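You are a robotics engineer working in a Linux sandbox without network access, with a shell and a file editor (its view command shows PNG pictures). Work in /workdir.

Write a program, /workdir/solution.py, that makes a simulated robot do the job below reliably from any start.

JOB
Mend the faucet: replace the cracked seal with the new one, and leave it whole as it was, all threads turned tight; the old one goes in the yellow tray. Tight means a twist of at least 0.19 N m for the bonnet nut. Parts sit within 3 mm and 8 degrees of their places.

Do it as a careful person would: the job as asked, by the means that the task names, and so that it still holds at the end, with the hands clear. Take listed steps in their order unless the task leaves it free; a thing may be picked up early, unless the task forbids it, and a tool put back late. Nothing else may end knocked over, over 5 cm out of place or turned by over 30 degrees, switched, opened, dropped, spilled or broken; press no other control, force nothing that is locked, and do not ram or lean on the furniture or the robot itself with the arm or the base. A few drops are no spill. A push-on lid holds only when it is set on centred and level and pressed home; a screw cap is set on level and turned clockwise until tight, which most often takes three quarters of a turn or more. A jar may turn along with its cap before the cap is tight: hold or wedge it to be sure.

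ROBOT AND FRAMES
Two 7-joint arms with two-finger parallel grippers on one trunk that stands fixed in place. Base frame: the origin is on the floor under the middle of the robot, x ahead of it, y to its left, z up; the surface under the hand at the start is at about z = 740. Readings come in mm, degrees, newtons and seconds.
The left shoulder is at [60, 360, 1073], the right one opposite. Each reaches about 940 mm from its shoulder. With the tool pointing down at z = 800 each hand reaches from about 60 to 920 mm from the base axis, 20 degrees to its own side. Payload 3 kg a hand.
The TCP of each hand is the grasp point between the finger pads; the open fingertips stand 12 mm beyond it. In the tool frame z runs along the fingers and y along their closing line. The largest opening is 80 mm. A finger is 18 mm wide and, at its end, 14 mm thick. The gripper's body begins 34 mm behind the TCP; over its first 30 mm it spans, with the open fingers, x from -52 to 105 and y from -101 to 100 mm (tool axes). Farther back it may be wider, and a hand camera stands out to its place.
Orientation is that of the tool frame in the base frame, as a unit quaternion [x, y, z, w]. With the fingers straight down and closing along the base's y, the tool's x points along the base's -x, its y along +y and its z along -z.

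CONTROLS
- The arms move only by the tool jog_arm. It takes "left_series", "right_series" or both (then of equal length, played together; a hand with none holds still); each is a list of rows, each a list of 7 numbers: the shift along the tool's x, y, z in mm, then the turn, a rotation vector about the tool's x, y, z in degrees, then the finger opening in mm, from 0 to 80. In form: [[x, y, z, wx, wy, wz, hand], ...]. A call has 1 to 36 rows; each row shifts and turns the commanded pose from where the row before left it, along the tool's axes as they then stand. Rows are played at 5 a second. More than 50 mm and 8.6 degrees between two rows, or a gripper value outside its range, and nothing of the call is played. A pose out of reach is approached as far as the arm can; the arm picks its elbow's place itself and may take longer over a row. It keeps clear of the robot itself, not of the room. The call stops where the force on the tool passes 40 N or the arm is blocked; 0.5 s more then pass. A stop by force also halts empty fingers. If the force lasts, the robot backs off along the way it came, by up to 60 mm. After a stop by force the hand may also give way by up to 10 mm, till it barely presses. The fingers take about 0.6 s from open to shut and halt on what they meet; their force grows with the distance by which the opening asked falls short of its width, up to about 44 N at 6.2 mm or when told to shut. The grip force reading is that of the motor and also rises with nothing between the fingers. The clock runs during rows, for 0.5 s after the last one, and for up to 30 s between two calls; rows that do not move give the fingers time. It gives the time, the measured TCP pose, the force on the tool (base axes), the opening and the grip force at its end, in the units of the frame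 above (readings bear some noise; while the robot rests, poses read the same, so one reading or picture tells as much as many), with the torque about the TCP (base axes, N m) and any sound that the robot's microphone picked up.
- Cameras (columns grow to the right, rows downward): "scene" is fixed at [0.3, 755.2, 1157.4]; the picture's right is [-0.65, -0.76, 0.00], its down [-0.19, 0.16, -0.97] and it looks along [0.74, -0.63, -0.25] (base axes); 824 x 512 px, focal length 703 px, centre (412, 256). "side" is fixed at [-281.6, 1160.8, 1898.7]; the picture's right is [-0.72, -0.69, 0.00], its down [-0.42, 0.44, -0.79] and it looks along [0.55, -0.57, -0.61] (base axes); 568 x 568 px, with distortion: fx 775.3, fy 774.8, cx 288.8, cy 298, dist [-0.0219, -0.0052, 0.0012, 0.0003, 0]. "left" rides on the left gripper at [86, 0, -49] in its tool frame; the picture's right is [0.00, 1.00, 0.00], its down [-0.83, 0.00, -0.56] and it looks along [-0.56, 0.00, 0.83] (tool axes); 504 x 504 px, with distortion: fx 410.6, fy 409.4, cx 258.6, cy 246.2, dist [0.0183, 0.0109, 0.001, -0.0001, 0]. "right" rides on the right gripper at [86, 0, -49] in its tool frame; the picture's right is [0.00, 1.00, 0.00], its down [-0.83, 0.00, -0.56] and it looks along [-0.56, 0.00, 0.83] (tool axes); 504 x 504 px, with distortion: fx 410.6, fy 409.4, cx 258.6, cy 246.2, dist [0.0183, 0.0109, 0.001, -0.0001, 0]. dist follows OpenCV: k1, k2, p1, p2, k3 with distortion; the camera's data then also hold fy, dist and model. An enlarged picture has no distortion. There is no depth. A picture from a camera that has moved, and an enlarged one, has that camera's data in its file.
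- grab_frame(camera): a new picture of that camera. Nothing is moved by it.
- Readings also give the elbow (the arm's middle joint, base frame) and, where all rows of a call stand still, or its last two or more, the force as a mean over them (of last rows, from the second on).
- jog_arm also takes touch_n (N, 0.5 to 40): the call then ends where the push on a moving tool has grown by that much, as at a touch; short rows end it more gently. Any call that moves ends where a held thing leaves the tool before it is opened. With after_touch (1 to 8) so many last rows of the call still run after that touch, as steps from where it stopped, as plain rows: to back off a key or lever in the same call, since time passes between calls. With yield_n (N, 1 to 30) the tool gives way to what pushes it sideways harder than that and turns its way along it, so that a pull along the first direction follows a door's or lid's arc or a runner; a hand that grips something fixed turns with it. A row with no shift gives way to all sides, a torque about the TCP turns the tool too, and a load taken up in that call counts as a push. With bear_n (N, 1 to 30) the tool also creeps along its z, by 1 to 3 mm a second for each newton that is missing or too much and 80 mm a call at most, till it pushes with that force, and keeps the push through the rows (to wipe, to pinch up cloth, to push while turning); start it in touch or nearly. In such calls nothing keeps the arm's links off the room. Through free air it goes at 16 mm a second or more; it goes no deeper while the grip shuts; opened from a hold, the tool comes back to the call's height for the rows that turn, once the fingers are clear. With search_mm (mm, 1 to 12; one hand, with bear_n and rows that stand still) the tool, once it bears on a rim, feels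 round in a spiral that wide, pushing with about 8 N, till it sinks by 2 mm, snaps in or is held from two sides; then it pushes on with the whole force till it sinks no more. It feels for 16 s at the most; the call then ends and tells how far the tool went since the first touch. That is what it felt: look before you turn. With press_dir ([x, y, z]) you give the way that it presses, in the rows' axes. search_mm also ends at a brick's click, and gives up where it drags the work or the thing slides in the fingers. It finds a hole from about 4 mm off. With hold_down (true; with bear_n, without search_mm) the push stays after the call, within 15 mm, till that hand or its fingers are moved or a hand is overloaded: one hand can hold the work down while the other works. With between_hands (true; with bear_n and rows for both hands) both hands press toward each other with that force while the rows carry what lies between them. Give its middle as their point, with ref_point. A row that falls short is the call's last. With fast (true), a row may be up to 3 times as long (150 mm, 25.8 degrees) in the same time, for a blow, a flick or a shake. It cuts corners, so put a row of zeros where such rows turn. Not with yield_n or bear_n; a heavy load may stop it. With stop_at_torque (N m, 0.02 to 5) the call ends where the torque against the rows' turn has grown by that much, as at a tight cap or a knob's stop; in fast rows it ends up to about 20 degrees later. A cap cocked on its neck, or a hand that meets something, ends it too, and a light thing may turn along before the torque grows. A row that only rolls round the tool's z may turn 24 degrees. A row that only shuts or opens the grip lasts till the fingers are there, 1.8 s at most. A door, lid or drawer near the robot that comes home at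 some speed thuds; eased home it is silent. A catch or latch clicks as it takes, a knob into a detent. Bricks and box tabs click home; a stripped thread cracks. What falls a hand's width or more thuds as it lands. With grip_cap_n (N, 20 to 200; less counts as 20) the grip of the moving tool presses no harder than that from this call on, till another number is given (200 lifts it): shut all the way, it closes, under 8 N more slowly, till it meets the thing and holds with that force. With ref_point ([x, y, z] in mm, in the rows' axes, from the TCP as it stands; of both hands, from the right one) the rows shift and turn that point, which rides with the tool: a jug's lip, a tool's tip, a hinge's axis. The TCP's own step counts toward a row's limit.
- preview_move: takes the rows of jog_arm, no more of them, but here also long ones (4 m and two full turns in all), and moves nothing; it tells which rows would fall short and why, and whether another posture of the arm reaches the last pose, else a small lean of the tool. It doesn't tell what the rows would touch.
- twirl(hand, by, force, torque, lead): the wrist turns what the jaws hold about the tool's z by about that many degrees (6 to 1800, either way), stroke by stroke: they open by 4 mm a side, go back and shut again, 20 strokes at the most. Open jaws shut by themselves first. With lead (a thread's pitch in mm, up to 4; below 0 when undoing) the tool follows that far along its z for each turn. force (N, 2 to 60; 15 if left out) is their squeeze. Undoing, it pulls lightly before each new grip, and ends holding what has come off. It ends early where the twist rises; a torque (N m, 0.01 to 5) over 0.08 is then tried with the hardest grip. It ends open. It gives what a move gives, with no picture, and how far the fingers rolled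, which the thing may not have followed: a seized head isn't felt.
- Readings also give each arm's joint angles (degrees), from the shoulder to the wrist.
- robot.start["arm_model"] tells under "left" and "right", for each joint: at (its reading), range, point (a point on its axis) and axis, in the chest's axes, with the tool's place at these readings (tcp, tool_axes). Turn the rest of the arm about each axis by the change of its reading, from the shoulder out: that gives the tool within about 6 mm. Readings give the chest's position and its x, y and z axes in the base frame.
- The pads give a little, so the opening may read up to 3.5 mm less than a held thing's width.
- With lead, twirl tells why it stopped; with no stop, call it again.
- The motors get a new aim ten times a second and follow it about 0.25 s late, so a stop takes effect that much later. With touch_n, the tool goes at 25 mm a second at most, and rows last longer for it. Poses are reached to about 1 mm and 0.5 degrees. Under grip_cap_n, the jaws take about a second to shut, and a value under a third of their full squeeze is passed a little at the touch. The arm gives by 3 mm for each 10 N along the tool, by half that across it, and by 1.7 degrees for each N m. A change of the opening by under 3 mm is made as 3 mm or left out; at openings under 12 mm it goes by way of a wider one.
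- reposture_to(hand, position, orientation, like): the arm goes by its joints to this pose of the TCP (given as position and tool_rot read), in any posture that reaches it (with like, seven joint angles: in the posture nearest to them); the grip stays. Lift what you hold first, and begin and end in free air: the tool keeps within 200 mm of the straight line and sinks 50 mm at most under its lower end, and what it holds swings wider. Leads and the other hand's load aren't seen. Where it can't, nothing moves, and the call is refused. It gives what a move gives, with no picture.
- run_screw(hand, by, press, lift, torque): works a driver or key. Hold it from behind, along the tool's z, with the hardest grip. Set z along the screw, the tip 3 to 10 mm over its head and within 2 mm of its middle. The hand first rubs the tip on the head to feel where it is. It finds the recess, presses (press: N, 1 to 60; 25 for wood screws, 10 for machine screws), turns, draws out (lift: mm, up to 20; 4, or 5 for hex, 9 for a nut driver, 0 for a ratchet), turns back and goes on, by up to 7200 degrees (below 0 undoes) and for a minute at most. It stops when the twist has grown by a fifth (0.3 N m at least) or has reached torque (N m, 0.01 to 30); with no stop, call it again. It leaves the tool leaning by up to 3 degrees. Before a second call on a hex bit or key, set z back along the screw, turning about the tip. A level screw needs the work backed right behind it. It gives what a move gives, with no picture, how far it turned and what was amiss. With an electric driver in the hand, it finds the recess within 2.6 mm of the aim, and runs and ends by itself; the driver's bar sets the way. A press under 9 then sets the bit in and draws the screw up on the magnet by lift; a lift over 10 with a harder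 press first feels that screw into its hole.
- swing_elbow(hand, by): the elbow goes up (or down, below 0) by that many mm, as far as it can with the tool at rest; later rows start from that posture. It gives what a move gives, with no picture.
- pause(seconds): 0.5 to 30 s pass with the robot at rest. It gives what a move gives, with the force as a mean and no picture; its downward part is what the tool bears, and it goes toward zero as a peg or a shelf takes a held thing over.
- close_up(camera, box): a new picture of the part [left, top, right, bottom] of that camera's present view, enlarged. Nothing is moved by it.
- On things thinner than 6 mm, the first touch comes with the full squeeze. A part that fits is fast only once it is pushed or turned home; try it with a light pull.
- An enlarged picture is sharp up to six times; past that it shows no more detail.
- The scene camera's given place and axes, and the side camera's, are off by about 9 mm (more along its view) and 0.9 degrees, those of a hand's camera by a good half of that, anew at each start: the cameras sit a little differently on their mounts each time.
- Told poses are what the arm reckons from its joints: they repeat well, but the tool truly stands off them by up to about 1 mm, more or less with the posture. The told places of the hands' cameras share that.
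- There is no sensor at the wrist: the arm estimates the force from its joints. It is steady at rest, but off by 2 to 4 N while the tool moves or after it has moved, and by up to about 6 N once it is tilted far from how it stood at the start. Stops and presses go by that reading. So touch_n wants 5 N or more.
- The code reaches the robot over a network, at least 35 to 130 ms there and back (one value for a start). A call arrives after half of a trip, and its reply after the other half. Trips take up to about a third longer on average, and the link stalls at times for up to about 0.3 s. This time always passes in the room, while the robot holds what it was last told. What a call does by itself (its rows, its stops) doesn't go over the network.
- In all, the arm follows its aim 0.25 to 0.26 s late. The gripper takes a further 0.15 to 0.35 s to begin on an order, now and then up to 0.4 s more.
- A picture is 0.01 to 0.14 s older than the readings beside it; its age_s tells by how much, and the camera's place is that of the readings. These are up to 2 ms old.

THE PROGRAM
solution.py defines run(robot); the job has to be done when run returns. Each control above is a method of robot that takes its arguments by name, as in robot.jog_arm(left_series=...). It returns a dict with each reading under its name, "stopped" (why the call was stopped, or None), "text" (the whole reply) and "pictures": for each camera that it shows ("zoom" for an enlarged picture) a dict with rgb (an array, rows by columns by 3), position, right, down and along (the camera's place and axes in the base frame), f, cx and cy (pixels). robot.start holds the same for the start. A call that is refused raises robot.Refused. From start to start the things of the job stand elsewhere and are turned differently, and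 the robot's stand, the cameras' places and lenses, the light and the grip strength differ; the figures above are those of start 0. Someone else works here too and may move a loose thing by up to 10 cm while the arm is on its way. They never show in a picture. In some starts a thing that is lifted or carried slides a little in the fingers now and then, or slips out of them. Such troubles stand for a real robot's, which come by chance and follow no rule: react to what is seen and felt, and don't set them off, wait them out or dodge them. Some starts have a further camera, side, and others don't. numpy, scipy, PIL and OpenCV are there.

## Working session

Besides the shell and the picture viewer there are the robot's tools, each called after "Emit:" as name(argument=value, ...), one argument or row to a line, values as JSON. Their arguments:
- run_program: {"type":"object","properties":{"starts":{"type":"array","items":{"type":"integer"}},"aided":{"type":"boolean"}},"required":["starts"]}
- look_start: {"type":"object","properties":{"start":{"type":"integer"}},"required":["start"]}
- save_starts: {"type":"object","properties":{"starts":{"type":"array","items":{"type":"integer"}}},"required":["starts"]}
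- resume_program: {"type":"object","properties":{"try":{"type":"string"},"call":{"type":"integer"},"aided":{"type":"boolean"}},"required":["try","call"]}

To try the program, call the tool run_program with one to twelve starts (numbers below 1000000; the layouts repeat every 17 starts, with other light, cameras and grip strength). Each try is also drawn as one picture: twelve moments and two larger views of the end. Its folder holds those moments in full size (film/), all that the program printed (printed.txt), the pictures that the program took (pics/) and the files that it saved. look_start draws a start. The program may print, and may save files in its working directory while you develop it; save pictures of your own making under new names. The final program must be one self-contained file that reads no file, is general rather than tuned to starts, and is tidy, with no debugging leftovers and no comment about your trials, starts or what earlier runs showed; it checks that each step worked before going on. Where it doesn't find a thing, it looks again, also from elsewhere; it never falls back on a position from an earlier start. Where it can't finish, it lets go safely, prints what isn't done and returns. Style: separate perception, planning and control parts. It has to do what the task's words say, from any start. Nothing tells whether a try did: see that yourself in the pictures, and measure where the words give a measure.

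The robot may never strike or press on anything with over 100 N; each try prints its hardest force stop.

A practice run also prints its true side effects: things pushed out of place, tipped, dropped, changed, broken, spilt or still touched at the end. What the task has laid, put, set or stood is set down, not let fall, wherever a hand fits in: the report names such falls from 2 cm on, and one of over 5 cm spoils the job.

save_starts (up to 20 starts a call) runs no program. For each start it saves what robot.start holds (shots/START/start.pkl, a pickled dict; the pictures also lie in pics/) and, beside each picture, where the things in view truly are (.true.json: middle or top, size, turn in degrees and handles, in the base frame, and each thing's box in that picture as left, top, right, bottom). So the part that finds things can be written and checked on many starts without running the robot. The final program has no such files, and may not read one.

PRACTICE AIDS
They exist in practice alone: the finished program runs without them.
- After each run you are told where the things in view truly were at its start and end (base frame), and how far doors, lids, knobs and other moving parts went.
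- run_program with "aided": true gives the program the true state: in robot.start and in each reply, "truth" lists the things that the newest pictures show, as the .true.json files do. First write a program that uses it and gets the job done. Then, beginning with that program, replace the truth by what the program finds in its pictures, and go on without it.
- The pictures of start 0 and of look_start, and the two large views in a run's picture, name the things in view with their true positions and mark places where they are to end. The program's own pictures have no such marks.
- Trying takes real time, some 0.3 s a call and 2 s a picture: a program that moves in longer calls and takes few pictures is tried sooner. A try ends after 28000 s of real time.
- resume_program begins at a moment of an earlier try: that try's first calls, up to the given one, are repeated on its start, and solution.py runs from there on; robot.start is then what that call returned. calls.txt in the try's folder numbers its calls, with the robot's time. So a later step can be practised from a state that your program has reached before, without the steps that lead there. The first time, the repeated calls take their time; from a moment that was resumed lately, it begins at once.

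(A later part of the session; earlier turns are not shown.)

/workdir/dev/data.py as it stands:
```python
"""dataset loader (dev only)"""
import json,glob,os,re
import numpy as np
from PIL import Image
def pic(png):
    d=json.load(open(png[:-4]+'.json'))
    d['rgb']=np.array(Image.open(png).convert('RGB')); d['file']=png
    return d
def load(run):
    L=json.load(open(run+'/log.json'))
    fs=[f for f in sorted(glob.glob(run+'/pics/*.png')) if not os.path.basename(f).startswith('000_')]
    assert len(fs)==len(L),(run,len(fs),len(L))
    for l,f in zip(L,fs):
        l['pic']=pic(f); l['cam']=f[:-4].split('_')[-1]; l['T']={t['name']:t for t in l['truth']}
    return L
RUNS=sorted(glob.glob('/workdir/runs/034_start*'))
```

```bash
cd /workdir; cat src/40_planning.py
```

```text
# ------------------------------------------------------------------ planning

HOVER = 45.0
LEANS = (0, 20, 35, -20, 45, -30, 52, -38, -45, 60)
# The leans, the step between headings and the clearance with which grasps are sought, ever more closely.
UPRIGHT = ([0], 15, 1.5)
SEARCHES = ((LEANS, 15, 7), (LEANS, 15, 1.5), (sorted(range(-44, 61, 3), key=abs), 5, 1.5))


def facing(target, heading, distance, lean):
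    """The tool pose whose camera has the target in the middle of its picture."""
    pose = tool_pose(target, heading, lean)
    return pose.moved(-pose.R @ (CAMERA + distance * np.array([-0.56, 0, 0.83])))


def backed(pose, distance=HOVER):
    return pose @ Pose((0, 0, -distance))


def fingertip_at(point, heading, lean, side):
    """The pose of the wide open hand that has the end of one finger at that point."""
    pose = tool_pose(point, heading, lean) @ Pose((0, -47 * side, -12))
    return pose.raised(point[2] - FINGER.lowest(pose))


def fanned(step):
    """Turns from none to a half turn, to either side by turns."""
    return sorted(np.arange(step - 180, 181, step), key=abs)


class Reach:
    """One arm's build: the tool poses it can take, and the straight ways between them."""

    UPPER_ARM, FOREARM, STRETCH = 327.0, 393.0, 717.0

    def __init__(self, start, side):
        chest = Pose(start["chest position"], np.transpose(start["chest axes"]))
        self.shoulder = chest.carry(start["arm_model"][side]["point"][0])
        self.inward = 1.0 if side == "right" else -1.0
        self.middle_roll = np.mean(start["arm_model"][side]["range"][-1])
        self.posture = list(start["arm_model"][side]["at"])
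        self.rest = tool_pose(self.shoulder + (420, 30 * self.inward, 175), 180, 14)

    def angles(self, pose):
        """The tool's heading, counted within the wrist's range, and its lean as a rotation vector."""
        lean = swing(-UP, pose.R[:, 2])
        rough = bearing(pose.p - self.shoulder) + 180 + 45 * self.inward + self.roll(pose)
        return rough + wrap(bearing(turn(-lean) @ pose.R[:, 0]) - rough), lean

    def joints(self, pose):
        """The places of the wrist and the elbow, with the elbow up."""
        along, flange = pose.R[:, 2], pose.carry((0, 0, -207))
        elbow = self.shoulder
        for _ in range(2):
            wrist = flange + 88 * unit(np.cross(np.cross(along, elbow - flange), along))
            span = np.linalg.norm(wrist - self.shoulder)
            outward = unit(wrist - self.shoulder)
            out = min((span ** 2 + self.UPPER_ARM ** 2 - self.FOREARM ** 2) / (2 * span), self.UPPER_ARM)
            elbow = (self.shoulder + out * outward
                     + np.sqrt(max(self.UPPER_ARM ** 2 - out ** 2, 0)) * unit(UP - outward * outward[2]))
        return wrist, elbow

    def roll(self, pose):
        """How far the last joint stands from the middle of its range at that tool pose."""
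        return wrap(bearing(pose.local(self.joints(pose)[0])) - 45 * self.inward)

    def relaxed(self, pose):
        """Whether the wrist is bent well down at that tool pose, with the forearm twisted little."""
        flange = pose.carry((0, 0, -207))
        forward, aside = unit(flange - self.joints(pose)[1]), unit(np.cross(UP, flange - self.shoulder))
        along, down, across = pose.R[:, 2] @ np.transpose([forward, np.cross(aside, forward), aside])
        return bearing((along, down)) > 18 and abs(bearing((down, across))) < 54

    def limbs(self, pose, gap):
        """The shapes and poses of the arm at that tool pose; None if it cannot take the pose."""
        if (np.linalg.norm(pose.carry((0, 0, -207)) - self.shoulder) > self.STRETCH + 88
                or HAND.lowest(pose) < TABLE + 4):
            return None
        wrist, elbow = self.joints(pose)
        if not 230 < np.linalg.norm(wrist - self.shoulder) < self.STRETCH:
            return None
        along = unit(elbow - wrist)
        inner = self.inward * unit(np.cross(pose.R[:, 2], wrist - pose.p))
        limbs = [*fingers(pose, gap), (HAND, pose), (WRIST, Pose(wrist, turn(swing(UP, inner)))),
                 (FOREARM, Pose(wrist, np.transpose([inner, np.cross(along, inner), along])))]
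        return limbs if min(shape.lowest(place) for shape, place in limbs) > TABLE + 0.5 else None

    def path(self, corners, step, turn_step=7.0):
        """Poses along straight legs through the corners, easing in and out of each leg."""
        poses = []
        for a, b in zip(corners, corners[1:]):
            (heading_a, lean_a), (heading_b, lean_b) = self.angles(a), self.angles(b)
            rows = max(np.linalg.norm(b.p - a.p) / step,
                       (abs(heading_b - heading_a) + np.linalg.norm(lean_b - lean_a)) / turn_step)
            shares = np.ones(int(np.ceil(rows + 1e-6)) + (rows > 1))
            shares[[0, -1]] = 0.5
            for s in np.cumsum(shares) / shares.sum():
                level = tool_pose(a.p + s * (b.p - a.p), heading_a + s * (heading_b - heading_a))
                poses.append(level.turned(lean_a + s * (lean_b - lean_a)))
        return poses


class Planner:
    """Chooses one arm's ways, viewpoints, grasps and places, with the other arm at rest.
    A load is a part and its pose in the tool's frame."""

    def __init__(self, bench, reach, other):
        self.bench, self.reach = bench, reach
        self.other_arm, self.missed = other.limbs(other.rest, 80), []

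    def handy(self, pose):
        """Whether the pose lies ahead, leaves the wrist room to roll, bend and rise, and was not missed before."""
        reach = self.reach
        return (abs(bearing(pose.p - reach.shoulder)) < 65 and abs(reach.roll(pose)) < 155 and reach.relaxed(pose)
                and np.linalg.norm((reach.joints(pose)[0] - reach.shoulder)[:2]) > 240
                and not any(pose.near(goal, 70, 25) for goal in self.missed))

    def free(self, pose, gap, load=None, margin=1.5, but=None):
        """Whether the arm can take the pose with itself and its load clear of all else."""
        limbs = self.reach.limbs(pose, gap)
        if limbs is None:
            return False
        limbs += [(load[0].shape, pose @ load[1])] if load else []
        obstacles = self.bench.known(but) + self.other_arm
        return not any(shape.meets(place, *obstacle, margin) for shape, place in limbs for obstacle in obstacles)

    def clear_of(self, pose, gap, load):
        """The nearest pose with room round it: straight up with a load, straight back without one."""
        way = UP if load else -pose.R[:, 2]
        poses = (pose.moved(way * distance) for distance in range(0, 130, 4))
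        return next((pose for pose in poses if self.free(pose, gap, load, 7)), pose.moved(way * HOVER))

    def route(self, start, goal, gap, load, distance):
        """The corners of a short, low way to the goal that keeps that distance; None if there is none."""
        @cache
        def leg(a, b):
            for pose in self.reach.path([a, b], 16.0, 9.0)[::-1]:
                room = min(np.linalg.norm(pose.p - end.p) for end in (start, goal))
                if load and load[0].shape.lowest(pose @ load[1]) < TABLE + min(room / 3, 15) - 2:
                    return False
                if not self.free(pose, gap, load, min(room / 4 - 1, distance)):
                    return False
            return True

        def climb(way):
            """Steps upward, and aside where something overhangs."""
            for _ in range(9):
                steps = (way[-1].raised(25).moved(shift) for shift in sorted(square(18, 3), key=np.linalg.norm))
                way += islice((pose for pose in steps if leg(way[-1], pose)), 1)
            return way[1:]

        def exits(end):
            back = backed(end, 70)
            return [[], [back], climb([end]), *([end.raised(rise)] for rise in rises),
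                    *([back, back.raised(rise)] for rise in rises if end.R[2, 2] > -0.99)]

        def length(corners):
            return np.linalg.norm(np.diff([corner.p for corner in corners], axis=0), axis=1).sum()

        rises = (20, 45, 75, 110, 150, 200, 260, 330)
        ways = [[start, *out, *via, *into[::-1], goal]
                for via, out, into in product(([], [self.reach.rest]), exits(start), exits(goal))]
        return next((way[1:] for way in sorted(ways, key=length) if all(map(leg, way, way[1:]))), None)

    def sees(self, pose, target, but=None):
        """Whether nothing that stands beside the target hides it from the camera at that tool pose."""
        eye = pose.carry(CAMERA)
        return all(shape.hit(place, eye, unit(target - eye)[None])[0][0] > np.linalg.norm(target - eye) - 15
                   for shape, place in self.bench.known(but) if np.linalg.norm((place.p - target)[:2]) > 20)

    def viewpoint(self, target, side, distances):
        """A free pose with an open sight of the target, or None; side is counted from the shoulder's."""
        for lean, distance in product((5, 20, -15), distances):
            pose = facing(target, bearing(self.reach.shoulder - target) + side, distance, lean)
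            if self.handy(pose) and self.free(pose, 80, margin=20) and self.sees(pose, target):
                return pose
        return None

    def opening(self, part, pose, grasp, clearance=1.5):
        """An opening with which the hand gets to and from that grasp of the part at that pose."""
        def passes(tool, gap):
            return (self.free(tool, gap, margin=clearance, but=part)
                    and not any(shape.meets(place, part.shape, pose, 0) for shape, place in fingers(tool, gap)))

        gaps = (part.opening, part.width + 11) if self.handy(grasp) else ()
        return next((gap for gap in gaps if all(passes(backed(grasp, back), gap) for back in (0, 20, HOVER))), None)

    def grasps(self, part, pose, leans=LEANS, step=15, clearance=1.5):
        """The free grasps of a part at that pose, each with its opening, the easiest first."""
        axis, usual = pose.R[:, 2], self.bench.faucet.pose.heading
        if abs(axis[2]) < 0.9:
            headings = bearing(axis) + fanned(180)
        else:
            headings = pose.heading + fanned(90) if part is self.bench.handle else usual + fanned(step)
        if part.fitted:
            leans, headings = [0], [*headings, *(bearing(axis) + fanned(180))]
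        return self.tried(part, pose, part.grips, leans, headings, clearance)

    def plain_grasps(self, part, pose):
        """The grasps that fitting takes: from straight above, and square to the part's key."""
        usual = self.bench.faucet.pose.heading
        headings = pose.heading + np.arange(0, 360, part.key) if part.period > 1 else usual + fanned(15)
        return self.tried(part, pose, part.grips[:1], [0], headings if pose.R[2, 2] > 0.99 else [])

    def tried(self, part, pose, heights, leans, headings, clearance=1.5):
        usual = self.bench.faucet.pose.heading
        headings = sorted(headings, key=lambda heading: abs(wrap(heading - usual - 3)))
        for height, lean, heading in product(heights, leans, headings):
            grasp = tool_pose(pose.carry(UP * height), heading, lean)
            grasp = grasp.raised(max(self.bench.level(grasp.p) + 1.4 - FINGER.lowest(grasp), 0))
            gap = self.opening(part, pose, grasp, clearance)
            if gap and not HAND.meets(grasp, part.shape, pose, 1.5):
                yield grasp, gap

    def slides(self, part, takers):
        """Short shifts over the table that bring a hemmed-in part toward where one of the takers can grasp it:
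        first those that may end a little off, then one away from the faucet's stand, then the others."""
        def open_way(shift):
            poses = (part.pose.moved(unit(shift) * run) for run in np.linspace(8, np.linalg.norm(shift), 8))
            return not any(part.shape.meets(pose, *other, -1) for pose in poses for other in self.bench.known(but=part))

        def helps(shift):
            return any(any(taker.grasps(part, part.pose.moved(shift), range(-30, 56, 5), 10)) for taker in takers)

        faucet = self.bench.faucet.pose
        shifts = (turn(UP * way) @ faucet.R[:, 0] * run for run, way in product((15, 27, 40, 55, 75, 110), fanned(15)))
        ranked = [(sum(map(helps, shift + square(4, 2))), shift)
                  for shift in islice(filter(helps, filter(open_way, shifts)), 12)]
        away = (part.middle - faucet.p) * (1, 1, 0)
        if np.linalg.norm(away) < 137 and open_way(unit(away) * 145 - away):
            ranked.append((2.5, unit(away) * 145 - away))
        return [unit(shift) * min(np.linalg.norm(shift), 42) for _, shift in sorted(ranked, key=lambda item: -item[0])]

    def pushes(self, part, shift, heading):
        """First and last tool poses for pushing a part from behind, with the side of a finger so headed."""
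        ahead = unit(shift)
        rear = ((part.pose.carry(part.shape.corners) - part.middle) @ ahead).min()
        point = Pose(part.middle + ahead * (rear - 12)).at_height(self.bench.level(part.middle) + 2).p
        end = point + shift + 3 * ahead
        for lean, turned, side in product((0, 15, -15, 25, -25, 33, 42), heading + fanned(90), (1, -1)):
            yield (fingertip_at(point, turned, lean, side),
                   (fingertip_at(end, turned, lean + more, side) for more in (0, 12, 25, 35, -12, -25)))

    def drags(self, part, shift, heading):
        """First and last tool poses for dragging a part with a fingertip that presses on its top."""
        ahead, above = unit(shift), part.pose.carry(UP * part.shape.high[2] / 2) + UP * 100
        top = above - UP * (part.shape.hit(part.pose, above, -UP[None])[0][0] - 3)
        for lean, offset, turned, side in product((0, 15, -15, 28), (0, 11, 19), heading + fanned(30), (1, -1)):
            low_edge = turn(UP * turned)[:, 0] * -8 * np.sign(lean)
            first = fingertip_at(top + ahead * offset * (0.6 if lean else 1) - low_edge, turned, lean, side)
            yield first, [first.moved(shift + 8 * ahead)]

    def stroke(self, part, shift, askew, dip):
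        """A free push or, with a dip, a free drag: the tool's first pose, the opening, and its last pose."""
        for first, lasts in (self.drags if dip else self.pushes)(part, shift, bearing(shift) + askew):
            for last in lasts if self.handy(first) and self.free(first, 80, margin=0.5) else ():
                way = [backed(last), backed(first), *self.reach.path([last.raised(-dip), first.raised(-dip)], 12)]
                if self.handy(last) and all(self.free(pose, 80, margin=0.5, but=part) for pose in way):
                    return first, 80, last
        return None

    def placing(self, load, orientation, spot):
        """The tool pose, so turned, that rests the load on the spot, with the opening to leave it by."""
        part, held = load
        tool = Pose(R=orientation)
        tool = tool.moved(spot - (tool @ held).carry(part.shape.middle))
        tool = tool.raised(spot[2] - min(part.shape.lowest(tool @ held), FINGER.lowest(tool) - 1.4))
        lifted = tool.raised(5)
        gap = self.free(lifted, part.width, load, but=part) and self.opening(part, lifted @ held, lifted)
        return (tool, gap) if gap else None

    def spots(self, part, taker):
        """Clear places on the table, those near the faucet and handy for the arms first."""
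        def room(spot):
            return min(-cv2.pointPolygonTest(outline, spot[:2], True) for outline in outlines)

        def cost(spot):
            return np.linalg.norm(spot - anchors, axis=1) @ (1, 0.3, 0.3) + 6 * max(115 - room(spot), 0)

        anchors = [self.bench.faucet.pose.p, self.reach.shoulder, taker.reach.shoulder]
        outlines = [cv2.convexHull(np.float32(pose.carry(shape.corners)[:, :2]))
                    for shape, pose in self.bench.known(but=part)]
        grid = level_grid(self.bench.bounds + [(120, 0), (0, 0)], TABLE)[::6, ::6].reshape(-1, 3)
        return sorted((spot for spot in grid if room(spot) > 70), key=cost)[:40]

    def can_go_on(self, part, pose, rest):
        """Whether there is the grasp that a part in that rest needs next: one to fit it, or one to stand it up."""
        if rest is STANDING:
            return any(self.plain_grasps(part, pose))
        return abs(pose.R[2, 2]) > 0.5 or any(grasp.R[:, 2] @ pose.R[:, 2] < -0.55
                                              for grasp, _ in self.grasps(part, pose, (45, -45, 35, -38), clearance=7))

    def parking(self, load, heading, taker, rest=STANDING):
        """A placing on the table in that rest, or leaning toward it, from which the taker can go on."""
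        part, held = load
        up = held.R @ part.upward(rest, -held.R[2])
        if rest is STANDING and up[2] > -0.85:
            up = turn(unit(swing(up, -UP)) * part.rights_itself) @ up
        if up[2] > 0.1 or up[0] < -0.75:
            return None
        for spot, side in product(self.spots(part, taker), fanned(45)):
            level = tool_pose(spot, heading + side)
            placing = self.placing(load, level.turned(swing(level.R @ up, UP)).R, spot)
            if placing and taker.can_go_on(part, part.settled(placing[0] @ held, TABLE), rest):
                return placing
        return None

    def discarding(self, load):
        """A placing in the tray, as level and as near its middle as the arm can reach."""
        shifts = sorted(product((0, 28, -28), (0, 14, -14), [4.5]), key=np.linalg.norm)
        for lean, shift, side in product((0, 15, -15, 28, 40), shifts, fanned(20)):
            spot = self.bench.tray.pose.carry(shift)
            level = tool_pose(spot, bearing(self.reach.shoulder - spot) + side, lean)
            placing = self.placing(load, level.R, spot)
            if placing and self.reach.limbs(placing[0].moved(12 * unit(spot - self.reach.shoulder)), placing[1]):
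                return placing
        return None

    def seating(self, load):
        """The tool pose that has the load on its seat, turned as it fits."""
        (part, held), faucet = load, self.bench.faucet.pose
        seat = upright(faucet.carry(UP * part.seat.p[2]), faucet.heading)
        askew = wrap((seat @ held.inverse()).heading - faucet.heading)
        return seat.turned(UP * (wrap(askew, part.key) - askew)) @ held.inverse()
```

```bash
cd /workdir; cat src/50_control.py src/60_skills.py
```

```text
# ------------------------------------------------------------------- control

class Trouble(Exception):
    """A step went otherwise than planned; looking again and retrying may mend it."""


class Bump(Trouble):
    """An arm met something that it did not expect."""


class Arm:
    """One arm and its camera. It keeps the pose last commanded (aim) beside the measured one (pose)."""

    def __init__(self, robot, side, planner):
        self.robot, self.side, self.plan, self.reach = robot, side, planner, planner.reach
        self.camera, self.load, self.gap, self.astray = Camera(), None, 80.0, False
        self.read(robot.start)
        self.aim = self.pose

    def read(self, reply):
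        rotation = Rotation.from_quat(reply[self.side + "_tool_rot"]).as_matrix()
        self.pose = Pose(reply[self.side + "_position"], rotation)
        self.width = reply[self.side + "_finger_gap"]
        _, _, upper_twist, _, lower_twist, bend, roll = reply[self.side + "_joint angles"]
        self.roll = self.reach.inward * (self.reach.middle_roll - roll)
        self.contorted = abs(upper_twist) > 65 or abs(lower_twist) > 90 or bend < -10
        return reply["stopped"]

    def look(self):
        picture = self.robot.grab_frame(camera=self.side)["pictures"][self.side]
        return View(picture, self.camera, fingers(self.pose, self.width))

    def play(self, poses, **options):
        """Goes through the poses, one row each; returns why it stopped early, if it did."""
        for first in range(0, len(poses), 36):
            goals = poses[first:first + 36]
            steps = [a.inverse() @ b for a, b in zip([self.aim, *goals], goals)]
            rows = [[*step.p.tolist(), *turn_vector(step.R).tolist(), float(self.gap)] for step in steps]
            stopped = self.read(self.robot.jog_arm(**{self.side + "_series": rows}, **options))
            self.aim = self.pose if stopped else goals[-1]
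            if stopped:
                if "blocked" in stopped:
                    self.miss(poses[-1])
                return stopped
        return None

    def miss(self, goal):
        self.aim, self.astray = self.pose, True
        self.plan.missed.append(goal)

    def check_arrival(self):
        if not self.pose.near(self.aim, 6, 3):
            self.miss(self.aim)
            raise Trouble("the arm fell short of its goal")

    def move(self, *goals, step=35.0):
        """Moves through free air, and lets the aim follow what the arm then measures."""
        poses = self.reach.path([self.aim, *goals], step)
        if self.touching(self.play(poses)):
            raise Bump(f"the {self.side} arm met something on its way")
        self.check_arrival()
        miss, twist = self.pose.p - self.aim.p, turn_vector(self.pose.R @ self.aim.R.T)
        self.aim = self.aim.turned(0.3 * twist).moved(miss * (0.8 if len(poses) * step > 80 else 0.3))

    @staticmethod
    def touching(stopped):
        if stopped and "left the tool" in stopped:
            raise Trouble("the part slipped out of the fingers")
        return bool(stopped)

    def feel(self, goal, force, step=3.0):
        """Moves straight to the goal till it touches; returns whether it did."""
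        return self.touching(self.play(self.reach.path([self.aim, goal], step), touch_n=force))

    def shove(self, goal):
        """Goes straight to the goal for as long as what is in the way yields. The aim leads the tool by
        a few millimetres only, which bounds the force and gives a wedged soft part time to creep."""
        way, passed = self.reach.path([self.aim, goal], 0.2), -1
        while (reached := np.argmin([np.linalg.norm(pose.p - self.pose.p) for pose in way])) > passed:
            passed = reached
            if self.play([way[min(reached + 40, len(way) - 1)]] * 30):
                return

    def search(self):
        """Bears down with what it holds, and feels round in a small spiral till that sinks in."""
        self.touching(self.play([self.aim] * 3, bear_n=8, search_mm=3))
        self.aim = self.pose

    def grip(self, gap):
        """Drives the fingers to an opening and returns the one they come to.
        They can make no small step, so where they are stopped near it they begin anew."""
        for _ in range(6):
            self.gap = gap
            if not self.play([self.aim] * 2):
                break
            if abs(self.width - gap) < 3:
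                self.gap = min(gap + 8, 80)
                self.play([self.aim] * 2)
        return self.width

    def unwind(self):
        self.play([self.aim @ upright((0, 0, 0), np.sign(self.roll) * angle) for angle in range(8, 97, 8)])

    def twirl(self, **options):
        """Turns what is between the fingers; returns why it ended. The wrist needs room for the first stroke."""
        if abs(self.roll) > 130:
            self.unwind()
        stopped = self.read(self.robot.twirl(hand=self.side, **options)) or ""
        self.aim, self.gap = self.pose, min(self.width, 80.0)
        if "passed its limit" in stopped or "blocked" in stopped:
            raise Bump(f"the {self.side} arm met something while it turned")
        return stopped

    def withdraw(self):
        """Gets the hand and its load out from between things, and unwinds a wrist that a twirl left wound up."""
        if not self.plan.free(self.aim, self.width, self.load, 4):
            self.move(self.plan.clear_of(self.aim, self.width, self.load), step=15)
        if abs(self.roll - self.reach.roll(self.aim)) > 180 and not self.contorted:
            self.unwind()

    def travel(self, goal, gap=None):
        """Goes to the goal round whatever is in the way; an empty hand opens to gap meanwhile."""
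        self.withdraw()
        self.gap = gap or self.gap
        gap = self.width if self.load else max(self.gap, self.width)
        for distance, step in ((15, 25 if self.load else 35), (4, 10)):
            way = self.plan.route(self.aim, goal, gap, self.load, distance)
            if way:
                return self.move(*way, step=step)
        self.plan.missed.append(goal)
        raise Trouble(f"the {self.side} hand has no free way to its goal")

    def retire(self):
        """Goes to the rest pose, and by its joints into the posture that it began with.
        A contorted arm may not get through a turn of the tool, so it rises as it is."""
        rest = self.reach.rest
        high = Pose((self.aim.p + rest.p) / 2, self.aim.R).at_height(rest.p[2] - 150)
        for goal in (high, self.aim.raised(150)) if self.contorted else (rest, high):
            with suppress(Trouble):
                self.travel(goal, None if self.load else 80)
                break
        if self.pose.p[2] < TABLE + 200:
            raise Trouble(f"the {self.side} hand does not get clear of the table")
        self.read(self.robot.reposture_to(hand=self.side, position=rest.p.tolist(), like=self.reach.posture,
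                                          orientation=Rotation.from_matrix(rest.R).as_quat().tolist()))
        self.aim, self.astray = self.pose, False


class Skills:
    """Looking for things, taking them and setting them down, each with its checks."""

    SEEN, FITS = 0.22, 0.45

    def __init__(self, robot):
        self.robot, self.bench = robot, Bench()
        left, right = Reach(robot.start, "left"), Reach(robot.start, "right")
        self.left = Arm(robot, "left", Planner(self.bench, left, right))
        self.right = Arm(robot, "right", Planner(self.bench, right, left))
        self.arms, self.busy = (self.left, self.right), self.left

    def go(self, arm, goal, gap=None):
        """Sends one arm to the goal, with the other at rest."""
        if self.busy is not arm:
            self.busy.retire()
            self.busy = arm
        arm.travel(goal, gap)

    def look_from(self, arm, pose):
        self.go(arm, pose, 80)
        return arm.look()

    def lookouts(self):
        """High poses from which the hands together see the whole table, then others at a slant."""
        middle = (self.left.reach.rest.p + self.right.reach.rest.p) / 2
        yield self.right, self.right.reach.rest
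        yield self.left, self.left.reach.rest
        yield self.left, tool_pose(middle + (80, 40, 0), 180, 14)
        for side, ahead, across in product((0, 70, -70), (280, -80), (140, 420, -100, -300)):
            yield from islice(self.viewpoints(Pose(middle + (ahead, across, 0)).at_height(TABLE).p,
                                              [side], (520, 430)), 1)

    def viewpoints(self, target, sides, distances):
        choices = ((arm, arm.plan.viewpoint(target, side, distances)) for arm, side in product(self.arms, sides))
        return (choice for choice in choices if choice[1])

    def close_looks(self, target, count, distances=(230, 330)):
        """So many views of the target from near by, from different sides."""
        return [self.look_from(*choice) for choice in islice(self.viewpoints(target, fanned(60), distances), count)]

    @staticmethod
    def recognise(fit, views, thing, *where):
        """Fits each shape that the thing may have, and leaves it with the one that fits best."""
        fits = []
        for shape in thing.shapes:
            thing.shape = shape
            fits.append((*fit(views, thing, *where), shape))
        pose, score, thing.shape = best(fits)
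        return pose, score

    def find_on_faucet(self, part):
        """Looks whether a part lies on its own seat, however askew."""
        seat, known = self.bench.seat(part), self.bench.known()
        views = self.close_looks(seat.carry(part.shape.middle), 2)
        headings = np.arange(0, 360, 30) if part.period == 360 else [0]
        guesses = [pose.turned(UP * heading) for pose in part.perches(seat) for heading in headings]
        pose, score = self.recognise(fit_stacked, views, part, guesses, known, (2, 2, 4, 8, 8, 12))
        if score > self.FITS:
            part.found(pose, fitted=True)

    def find_on_table(self, thing):
        """Searches first round the place where the thing was lost, then all over.
        What seems to be the thing has to pass a close look."""
        bench, mistaken = self.bench, []
        first = self.close_looks(Pose(thing.middle).at_height(TABLE).p, 1, (380, 300))
        for view in chain(first, (self.look_from(arm, pose) for arm, pose in self.lookouts())):
            bounds = table_bounds([view]) + [(15, 15), (-15, -15)]
            rough, score = self.recognise(identify, [view], thing, bench.known() + mistaken, bounds)
            if score > self.SEEN / 2:
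                mistaken.append((thing.shape, rough))
                place = rough.carry(thing.shape.middle)
                views = self.close_looks(place, 2) if ((bounds[0] < place[:2]) & (place[:2] < bounds[1])).all() else []
                if views:
                    pose, score = self.recognise(identify, views, thing, bench.known(),
                                                 place[:2] + [(-60, -60), (60, 60)], bench.level(place))
                    agrees = pose and np.linalg.norm(pose.carry(thing.shape.middle) - place) < 8
                    if score > self.SEEN * (0.8 if agrees else 1.2):
                        thing.found(pose)
                        return

    def find(self, thing):
        """Searches for a lost thing, first where it is more likely to have ended."""
        searches = [self.find_on_table]
        if self.bench.seat_is_open(thing):
            afar = np.linalg.norm((thing.middle - self.bench.faucet.pose.p)[:2]) > 90
            searches.insert(int(afar), self.find_on_faucet)
        for search in searches:
            search(thing)
            if thing.pose is not None:
                return
        raise Trouble(f"the {thing.name} is nowhere to be seen")

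    def measure(self, view, thing, hidden=()):
        """Checks a thing's place in a view; returns by how much that had to change."""
        known = [*self.bench.known(but=thing), *hidden]
        if thing.fitted:
            pose, score = fit_stacked([view], thing, [thing.pose, *thing.perches(self.bench.seat(thing))], known)
        else:
            pose, score = track(view, thing, known)
        shift = np.linalg.norm(pose.carry(thing.shape.middle) - thing.middle)
        if score < (self.FITS if thing.fitted else self.SEEN / 2 if shift < 3 else self.SEEN):
            thing.lose()
            raise Trouble(f"the {thing.name} is not where it should be")
        thing.pose = thing.alike(pose, thing.pose)
        return shift

    def verify(self, thing):
        for view in self.close_looks(thing.middle, 1):
            self.measure(view, thing)

    def check_hold(self, arm):
        """Looks how the part now sits in the fingers."""
        part, held = arm.load
        pose, score = fit_held(arm.look(), part, arm.pose @ held, self.bench.known())
        touched = all(shape.meets(place, part.shape, pose, 4) for shape, place in fingers(arm.pose, arm.width))
        if score < self.FITS * (1 if part.squeeze else 0.8) or arm.width < part.width - 6 or not touched:
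            raise Trouble(f"the {part.name} is not in the fingers as it should be")
        arm.load = part, part.alike(arm.pose.inverse() @ pose, held)

    def reach_for(self, arm, part, choose):
        """Brings the open fingers round a part; choose gives the grasp for its present pose.
        A loose part has to be seen twice in the same place, since someone may be moving it."""
        choice = choose()
        if choice and not arm.plan.sees(backed(choice[0]), part.middle, part):
            self.verify(part)
            choice = choose()
        for looks in range(6):
            if choice is None:
                break
            self.go(arm, backed(choice[0]), choice[1])
            shift = self.measure(arm.look(), part) if arm.plan.sees(arm.aim, part.middle, part) else 0
            steady = part.fitted or looks > 0 and shift < 1.5
            choice = choose()
            if choice and steady and backed(choice[0]).near(arm.aim, 5, 20):
                self.go(arm, backed(choice[0], HOVER - 10), choice[1])
                if arm.feel(choice[0], 8, step=5):
                    arm.plan.missed += [] if part.fitted else [choice[0]]
                    raise Bump(f"the fingers touched something on their way to the {part.name}")
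                arm.check_arrival()
                return choice
        raise Trouble(f"the {part.name} offers no steady grasp")

    def take(self, arm, part, pull=40):
        """Closes the fingers on the part and eases it off what it rests or sticks on, or else leaves it."""
        held = arm.pose.inverse() @ part.pose
        arm.grip(part.squeeze)
        grasp, arm.load = arm.pose, (part, held)
        part.put(None)
        try:
            if abs(arm.width - part.width + 1) > 4:
                raise Trouble(f"the fingers did not close on the {part.name}")
            if arm.feel(arm.aim.raised(16), pull, step=2):
                raise Trouble(f"the {part.name} does not come away")
            self.check_hold(arm)
        except Trouble:
            with suppress(Trouble):
                arm.feel(grasp, 6)
            self.let_go(arm, part.opening)
            part.lose()
            raise

    def let_go(self, arm, gap, fitted=False):
        """Stops pressing, opens the fingers and backs off; the part is taken to stay where it was."""
        (part, held), arm.load = arm.load, None
        part.put(arm.pose @ held, fitted)
        arm.play([arm.pose.raised(0.5)])
        arm.grip(gap)
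        arm.move(backed(arm.aim), step=12)

    def set_down(self, arm, choose):
        """Lowers the load till it touches and lets go; choose gives the placing for the present hold."""
        part = arm.load[0]
        for tool, gap in filter(None, (choose() for _ in range(4))):
            held = arm.load[1]
            self.go(arm, tool.raised(25))
            self.check_hold(arm)
            if arm.load[1].near(held, 2, 4):
                arm.move(tool.raised(10), step=8)
                if arm.feel(tool.raised(-5), 6, step=2) and arm.pose.p[2] > tool.p[2] + 6:
                    raise Trouble(f"something is under the {part.name}")
                self.let_go(arm, gap)
                part.pose = part.settled(part.pose, self.bench.level(part.middle))
                self.measure(arm.look(), part)
                return
        raise Trouble(f"there is no place for the {part.name}")

    def park(self, arm, taker, rest=STANDING):
        self.set_down(arm, lambda: arm.plan.parking(arm.load, arm.aim.heading, taker.plan, rest))

    def put_aside(self, arm):
        """Empties a hand whose hold is in doubt; what it held has to be looked for afresh."""
        part = arm.load[0]
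        if arm.grip(0) > 3:
            with suppress(Trouble):
                self.check_hold(arm)
            choices = (arm.plan.parking(arm.load, arm.aim.heading, arm.plan, rest) for rest in part.rests)
            for tool, _ in islice(filter(None, choices), 1):
                self.go(arm, tool.raised(30))
        self.lower_and_leave(arm)

    def lower_and_leave(self, arm):
        """Lowers whatever is in the fingers till it bears on something, and lets go."""
        part = arm.load[0]
        if arm.width > 3:
            arm.feel(arm.aim.at_height(TABLE + 12), 8)
        self.let_go(arm, part.opening)
        part.lose()

    def dislodge(self, part):
        """Works a hemmed-in part out with a fingertip; a push is surer than a drag, and a square one runs truest."""
        shifts = [] if part.fitted else self.left.plan.slides(part, [arm.plan for arm in self.arms])
        for dip, shift, askew, arm in product((0, 3), shifts, (0, 10, -10), self.arms):
            if arm.plan.stroke(part, shift, askew, dip):
                first, _, last = self.reach_for(arm, part, lambda: arm.plan.stroke(part, shift, askew, dip))
                if dip:
                    arm.feel(first.raised(-10), 5, step=1.5)
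                    arm.play([arm.pose.raised(-dip - 0.5)] * 2)
                arm.shove(last.raised(arm.aim.p[2] - first.p[2]))
                part.pose = part.pose.moved(shift - unit(shift) * np.linalg.norm(last.p - arm.pose.p))
                arm.move(backed(arm.pose), step=12)
                return self.verify(part)
        part.lose()
        raise Trouble(f"neither hand can get at the {part.name}")

    def shift(self, part, taker, searches=(UPRIGHT,), rests=(STANDING,)):
        """Sets a part down at a clear spot, in the first way that either hand can; returns whether one can."""
        def choose():
            return next(((grasp, gap) for grasp, gap in arm.plan.grasps(part, part.pose, *search) if arm.plan.parking(
                (part, grasp.inverse() @ part.pose), grasp.heading, taker.plan, rest)), None)

        for search, rest, arm in product(searches, rests, self.arms):
            if choose():
                self.reach_for(arm, part, choose)
                self.take(arm, part)
                self.park(arm, taker, rest)
                return True
        return False

    def make_ready(self, part, taker):
        """Moves and turns a part, or the parts that crowd it, till the taker has a plain grasp of it."""
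        crowd = (other for other in self.bench.loose_near(part.middle, 110) if other is not part
                 and not any(any(arm.plan.grasps(part, part.pose, *UPRIGHT)) for arm in self.arms))
        for _ in range(6):
            if any(taker.plan.plain_grasps(part, part.pose)):
                return
            if not (self.shift(part, taker) or any(self.shift(other, self.left) for other in crowd)
                    or self.shift(part, taker, SEARCHES, part.rests)):
                self.dislodge(part)
        raise Trouble(f"the {part.name} does not come to stand within reach")

    def reach_plainly(self, arm, part):
        self.make_ready(part, arm)
        self.reach_for(arm, part, lambda: next(arm.plan.plain_grasps(part, part.pose), None))

    def regain(self, bumped):
        """Straightens and empties the busy arm, checks what it may have bumped, and finds what was lost."""
        arm = self.busy
        suspects = self.bench.loose_near(arm.pose.p, 160) if bumped else ()
        if arm.contorted or arm.astray and not arm.load:
            arm.retire()
        if arm.load:
            self.put_aside(arm)
        for part in suspects:
            with suppress(Trouble):
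                self.verify(part)
        for thing in self.bench.lost():
            self.find(thing)
```

```bash
cd /workdir; cat src/70_job.py; cat dev/t_h4.py; cat dev/plib.py
```

```text
# ----------------------------------------------------------------------- job

class Job(Skills):
    """The repair, step by step; each step is tried again from what is then seen if it goes wrong."""

    ATTEMPTS = 10
    NUDGES = ((0, 0), (0, 0), (0, 0.7), (0, -0.7), (0, 0), (0.7, 0), (0, 1.2), (0, -1.2), (-0.7, 0))

    def __init__(self, robot):
        super().__init__(robot)
        self.shots, self.more_shots = [], self.lookouts()
        self.nudges = {part: cycle(self.NUDGES) for part in self.bench.parts}

    def shoot(self):
        """Adds a view from the next lookout to the survey; returns whether there was one left."""
        for arm, pose in islice(self.more_shots, 1):
            self.shots.append((arm, self.look_from(arm, pose)))
            return True
        return False

    def spot(self, thing):
        """Finds a thing in the survey's views, and takes more of them if they do not show it."""
        while True:
            views = [view for _, view in self.shots]
            pose, score = identify(views, thing, self.bench.known(but=thing), self.bench.bounds)
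            if score > self.SEEN:
                thing.put(pose)
                return
            if not self.shoot():
                raise Trouble(f"the {thing.name} is nowhere to be seen")

    def survey(self):
        bench = self.bench
        for _ in range(3 - len(self.shots)):
            self.shoot()
        bench.enclose(table_bounds([view for _, view in self.shots]))
        if bench.faucet.pose is None:
            self.spot(bench.whole)
            self.place_faucet(bench.whole.pose)
        self.spot(bench.leaflet)

    def place_faucet(self, pose):
        bench = self.bench
        bench.faucet.pose = upright(pose.at_height(TABLE).p, pose.heading)
        for part in (bench.old_seal, bench.cartridge, bench.nut, bench.sleeve, bench.handle):
            part.put(bench.seat(part), fitted=True)

    def calibrate(self, arm):
        """Looks at the faucet from several sides till the camera's mount accounts for all the views.
        The left camera, which guides the fitting, also fixes the faucet's place."""
        faucet, views = self.bench.faucet, [view for owner, view in self.shots if owner is arm]
        sides, slack = ((60, 0, -60, -120, -170), 10.0) if arm is self.left else ((-60, 0, 60), 0.5)
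        for offset, enough in ((0, 0.5), (-25, 0.5), (20, 0.35)):
            poses = [arm.plan.viewpoint(faucet.pose.carry(UP * 140), side + offset, (240, 300, 380)) for side in sides]
            views += [self.look_from(arm, pose) for pose in poses if pose]
            mount, pose, support = calibrate(views, self.bench.whole.shape, faucet.pose, slack)
            if support > enough and len(views) >= len(sides):
                arm.camera.mount = mount
                if arm is self.left:
                    self.place_faucet(pose)
                return
        raise Trouble(f"the {arm.side} camera's pictures of the faucet do not agree")

    def pick(self, part):
        """Takes a part in the left hand, from the table or off the faucet."""
        arm, bench = self.left, self.bench
        self.reach_plainly(arm, part)
        if part is bench.old_seal and bench.seated(part):
            bench.faucet.pose = Pose(part.pose.at_height(TABLE).p, bench.faucet.pose.R)
        if part is bench.nut and part.fitted:
            self.unscrew(arm, part)
            self.take(arm, part, pull=15)
        else:
            self.take(arm, part)

    def unscrew(self, arm, nut):
        """Turns the nut back till it comes off, or till the hand has followed the whole thread and more."""
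        top = self.bench.seat(nut).p[2] + THREAD_LENGTH
        for _ in range(5):
            turns = (top + nut.grips[0] - arm.pose.p[2]) / PITCH + 1
            if turns < 0.3:
                break
            if "come off" in arm.twirl(by=-360 * min(turns, 5), force=30, lead=-PITCH):
                top = arm.pose.p[2] - nut.grips[0]
                break
        nut.pose = upright(arm.pose.at_height(top).p, arm.pose.heading)

    def take_off(self, part):
        if part.fitted:
            self.pick(part)
            self.park(self.left, self.left)

    def lies_in_tray(self, seal):
        """Whether the seal was last seen in the tray, and a new look bears that out."""
        bench = self.bench
        for view in self.close_looks(bench.tray.middle, 1) if bench.in_tray(seal.middle) else ():
            self.measure(view, bench.tray)
            self.measure(view, seal)
        return bench.in_tray(seal.middle)

    def discard(self, seal):
        """Lays the cracked seal in the tray, with a hand that reaches it."""
        if self.lies_in_tray(seal):
            return
        load = seal, tool_pose(UP * seal.grips[0], 0).inverse()
        arm = next((arm for arm in self.arms if arm.plan.discarding(load)), None)
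        if arm is None:
            raise Trouble("neither hand reaches the tray")
        if arm is self.left:
            self.pick(seal)
        else:
            self.take_off(seal)
            self.reach_plainly(arm, seal)
            self.take(arm, seal)
        for tool, _ in filter(None, [arm.plan.discarding(arm.load)]):
            self.go(arm, tool.raised(75))
            self.measure(arm.look(), self.bench.tray, hidden=[(seal.shape, arm.pose @ arm.load[1])])
        self.set_down(arm, lambda: arm.plan.discarding(arm.load))
        if not self.lies_in_tray(seal):
            raise Trouble("the cracked seal missed the tray")

    def lower_onto_seat(self, arm, part):
        """Lowers the held part till it is down, or on its thread or its catch; returns whether it got there.
        Where a hard part sticks, the hand feels round for the fit. A soft one tips in the fingers toward
        what it has caught on, which shows how far off it was held."""
        def stuck():
            return arm.pose.p[2] - seating.p[2] > part.leeway

        seating = arm.plan.seating(arm.load)
        entry = arm.plan.clear_of(seating, arm.width, arm.load).p[2] - seating.p[2]
        self.go(arm, seating.raised(entry + 4))
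        self.check_hold(arm)
        seating = arm.plan.seating(arm.load) @ Pose((*next(self.nudges[part]), 0))
        arm.move(seating.raised(entry), step=4)
        arm.move(seating.raised(entry - 4), step=2)
        arm.feel(seating.raised(-4), 7)
        if stuck() and not part.squeeze:
            arm.search()
        if not stuck():
            return True
        pushed = arm.pose
        arm.move(seating.raised(entry), step=5)
        if part.squeeze:
            self.check_hold(arm)
            off = (self.bench.seat(part).p - pushed.carry(arm.load[1].p))[:2] @ pushed.R[:2, 0]
            arm.load = part, arm.load[1].moved((np.clip(off, -2, 2), 0, 0))
        return False

    def insert(self, arm, part):
        """Tries a few times; a cartridge that fell may also be held a quarter turn off its pins."""
        for spin in (-90, 90, -90, 90):
            if self.lower_onto_seat(arm, part):
                return
            if part is self.bench.cartridge:
                arm.load = part, arm.load[1] @ upright((0, 0, 0), spin)
        raise Trouble(f"the {part.name} does not go in")

    def tighten(self, arm):
        with suppress(Bump):
            return any("torque asked for" in arm.twirl(by=1800, force=20, lead=PITCH, torque=0.4) for _ in range(5))
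        return False

    def press_home(self, arm, part):
        """Presses on the top of a part with the fingertips."""
        top = tool_pose(part.pose.carry(UP * (part.shape.high[2] + 12)), self.bench.faucet.pose.heading)
        self.go(arm, top.raised(8), part.width - 26)
        arm.feel(top.raised(-20), 30, step=2)
        arm.move(top.raised(10), step=12)

    def inspect(self, part):
        """Looks at a fitted part from where the hand would reach for it."""
        seat = self.bench.seat(part)
        self.go(self.left, backed(tool_pose(seat.carry(UP * part.grips[0]), seat.heading)), part.opening)
        self.measure(self.left.look(), part)

    def put_on(self, part):
        arm, bench, firm = self.left, self.bench, True
        if part is bench.ring and bench.cartridge.shape is RINGED_CARTRIDGE:
            bench.part_ring(bench.seat(part), fitted=True)
        if part is bench.nut or not bench.seated(part):
            self.pick(part)
            self.insert(arm, part)
            firm = part is not bench.nut or self.tighten(arm)
            self.let_go(arm, part.opening, fitted=True)
        if part is bench.sleeve:
            self.press_home(arm, part)
        self.inspect(part)
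        if not (firm and bench.seated(part)):
            raise Trouble(f"the {part.name} does not sit right")

    def persist(self, step, *things):
        """Runs a step till it works; poses that an arm misses are avoided for the next few attempts."""
        bumped = False
        for attempt in range(self.ATTEMPTS):
            for arm in self.arms if attempt % 4 == 0 else ():
                arm.plan.missed.clear()
            try:
                self.regain(bumped)
                return step(*things)
            except (Trouble, self.robot.Refused) as trouble:
                if attempt == self.ATTEMPTS - 1:
                    raise
                bumped = isinstance(trouble, Bump)
                print(f"Trying again: {trouble}")

    def steps(self):
        bench = self.bench
        yield "look over the table", self.survey
        for arm in self.arms:
            yield f"calibrate the {arm.side} camera", self.calibrate, arm
        for thing in (bench.leaflet, bench.tray, bench.new_seal):
            yield f"find the {thing.name}", self.spot, thing
        for part in (bench.handle, bench.sleeve, bench.nut, bench.cartridge):
            yield f"take off the {part.name}", self.take_off, part
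        yield "lay the cracked seal in the tray", self.discard, bench.old_seal
        for part in (bench.new_seal, bench.cartridge, bench.ring, bench.nut, bench.sleeve, bench.handle):
            yield f"put on the {part.name}", self.put_on, part
        yield "see that the cracked seal is still in the tray", self.discard, bench.old_seal

    def stand_clear(self):
        for arm, release in product(self.arms, (self.put_aside, self.lower_and_leave)):
            with suppress(Trouble, self.robot.Refused):
                if arm.load:
                    release(arm)
        with suppress(Trouble, self.robot.Refused):
            self.busy.retire()


def run(robot):
    job = Job(robot)
    steps = list(job.steps())
    try:
        while steps:
            job.persist(*steps[0][1:])
            steps.pop(0)
        print("The faucet is mended.")
    except (Trouble, robot.Refused) as trouble:
        print(f"Stopped: {trouble}. Not done: {', '.join(step[0] for step in steps)}.")
    finally:
        job.stand_clear()
from t_shift import *
st=sorted(glob.glob('/workdir/runs/067_start113/state*')); b,_=restore('067_start113',int(st[5][-7:-4])); L,R=planners(b); h=b.handle
print({t.name:t.pose.p[:2] for t in b.things if t.pose}, b.faucet.pose.heading)
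def onback(mid,hd):
    p=Pose(R=turn(h.rests[3])).turned(UP*hd); return h.shape.resting(p.moved(np.array([*mid,0])-p.carry(h.shape.middle)))
h.put(None); spot=L.spots(h,L)[0]; print(spot)
for hd in (0,90,180,270):
    h.put(onback(spot[:2],hd)); print('==',hd,h.pose.p,h.pose.heading,h.pose.tilt)
    for g,gap in L.grasps(h,h.pose,LEANS,15,1.5):
        load=h,g.inverse()@h.pose; o=[]
        for rest in h.rests[1:3]:
            up=load[1].R@h.upward(rest,-load[1].R[2])
            o.append((up.round(2).tolist(),bool(L.parking(load,g.heading,L,rest))))
        if any(abs(u[0][1])<0.5 and u[0][2]<0.1 for u in o): print(desc(g),o)
import sys; sys.path.insert(0,'/workdir/dev')
from data import *
import pickle,time
for f in sorted(glob.glob('/workdir/src/[1-4]*.py')): exec(compile(open(f).read(),f,'exec'))
np.set_printoptions(precision=1, suppress=True, linewidth=200)
START=pickle.load(open('/workdir/shots/0/start.pkl','rb'))
def planners(b):
    l,r=Reach(START,'left'),Reach(START,'right'); return Planner(b,l,r),Planner(b,r,l)
def restore(run,call):
    st=pickle.load(open(f'/workdir/runs/{run}/state_{call:03d}.pkl','rb')); b=Bench(); b.enclose(st['bounds'])
    for t in b.things:
        p=st['poses'].get(t.name); t.put(None if p is None else Pose(*p),t.name in st['fitted'])
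    cams={}
    for s,c in st['cams'].items(): cams[s]=Camera(); cams[s].mount=Pose(*c[:2]); cams[s].cast=c[2]
    return b,cams
def desc(g): return f"{g.p} h{bearing(turn(-swing(-UP,g.R[:,2]))@g.R[:,0]):.0f} l{np.linalg.norm(swing(-UP,g.R[:,2]))*np.sign(g.R[2,0]):.0f}"
def why(P,pose,gap,load=None,but=None,margin=1.5):
    b=P.bench; limbs=P.reach.limbs(pose,gap)
    if limbs is None: return '. '
    if not P.handy(pose): return ', '
    limbs+=[(load[0].shape, pose @ load[1])] if load else []
    for n,(s,p) in zip('ffhwap',limbs):
        for t in b.things:
            if t.pose is not None and t is not but and s.meets(p,t.shape,t.pose,margin): return n+t.name[0].upper()
        for o in b.walls:
            if s.meets(p,*o,margin): return n+'W'
        for o in P.other_arm:
            if s.meets(p,*o,margin): return n+'A'
    return 'ok'
```

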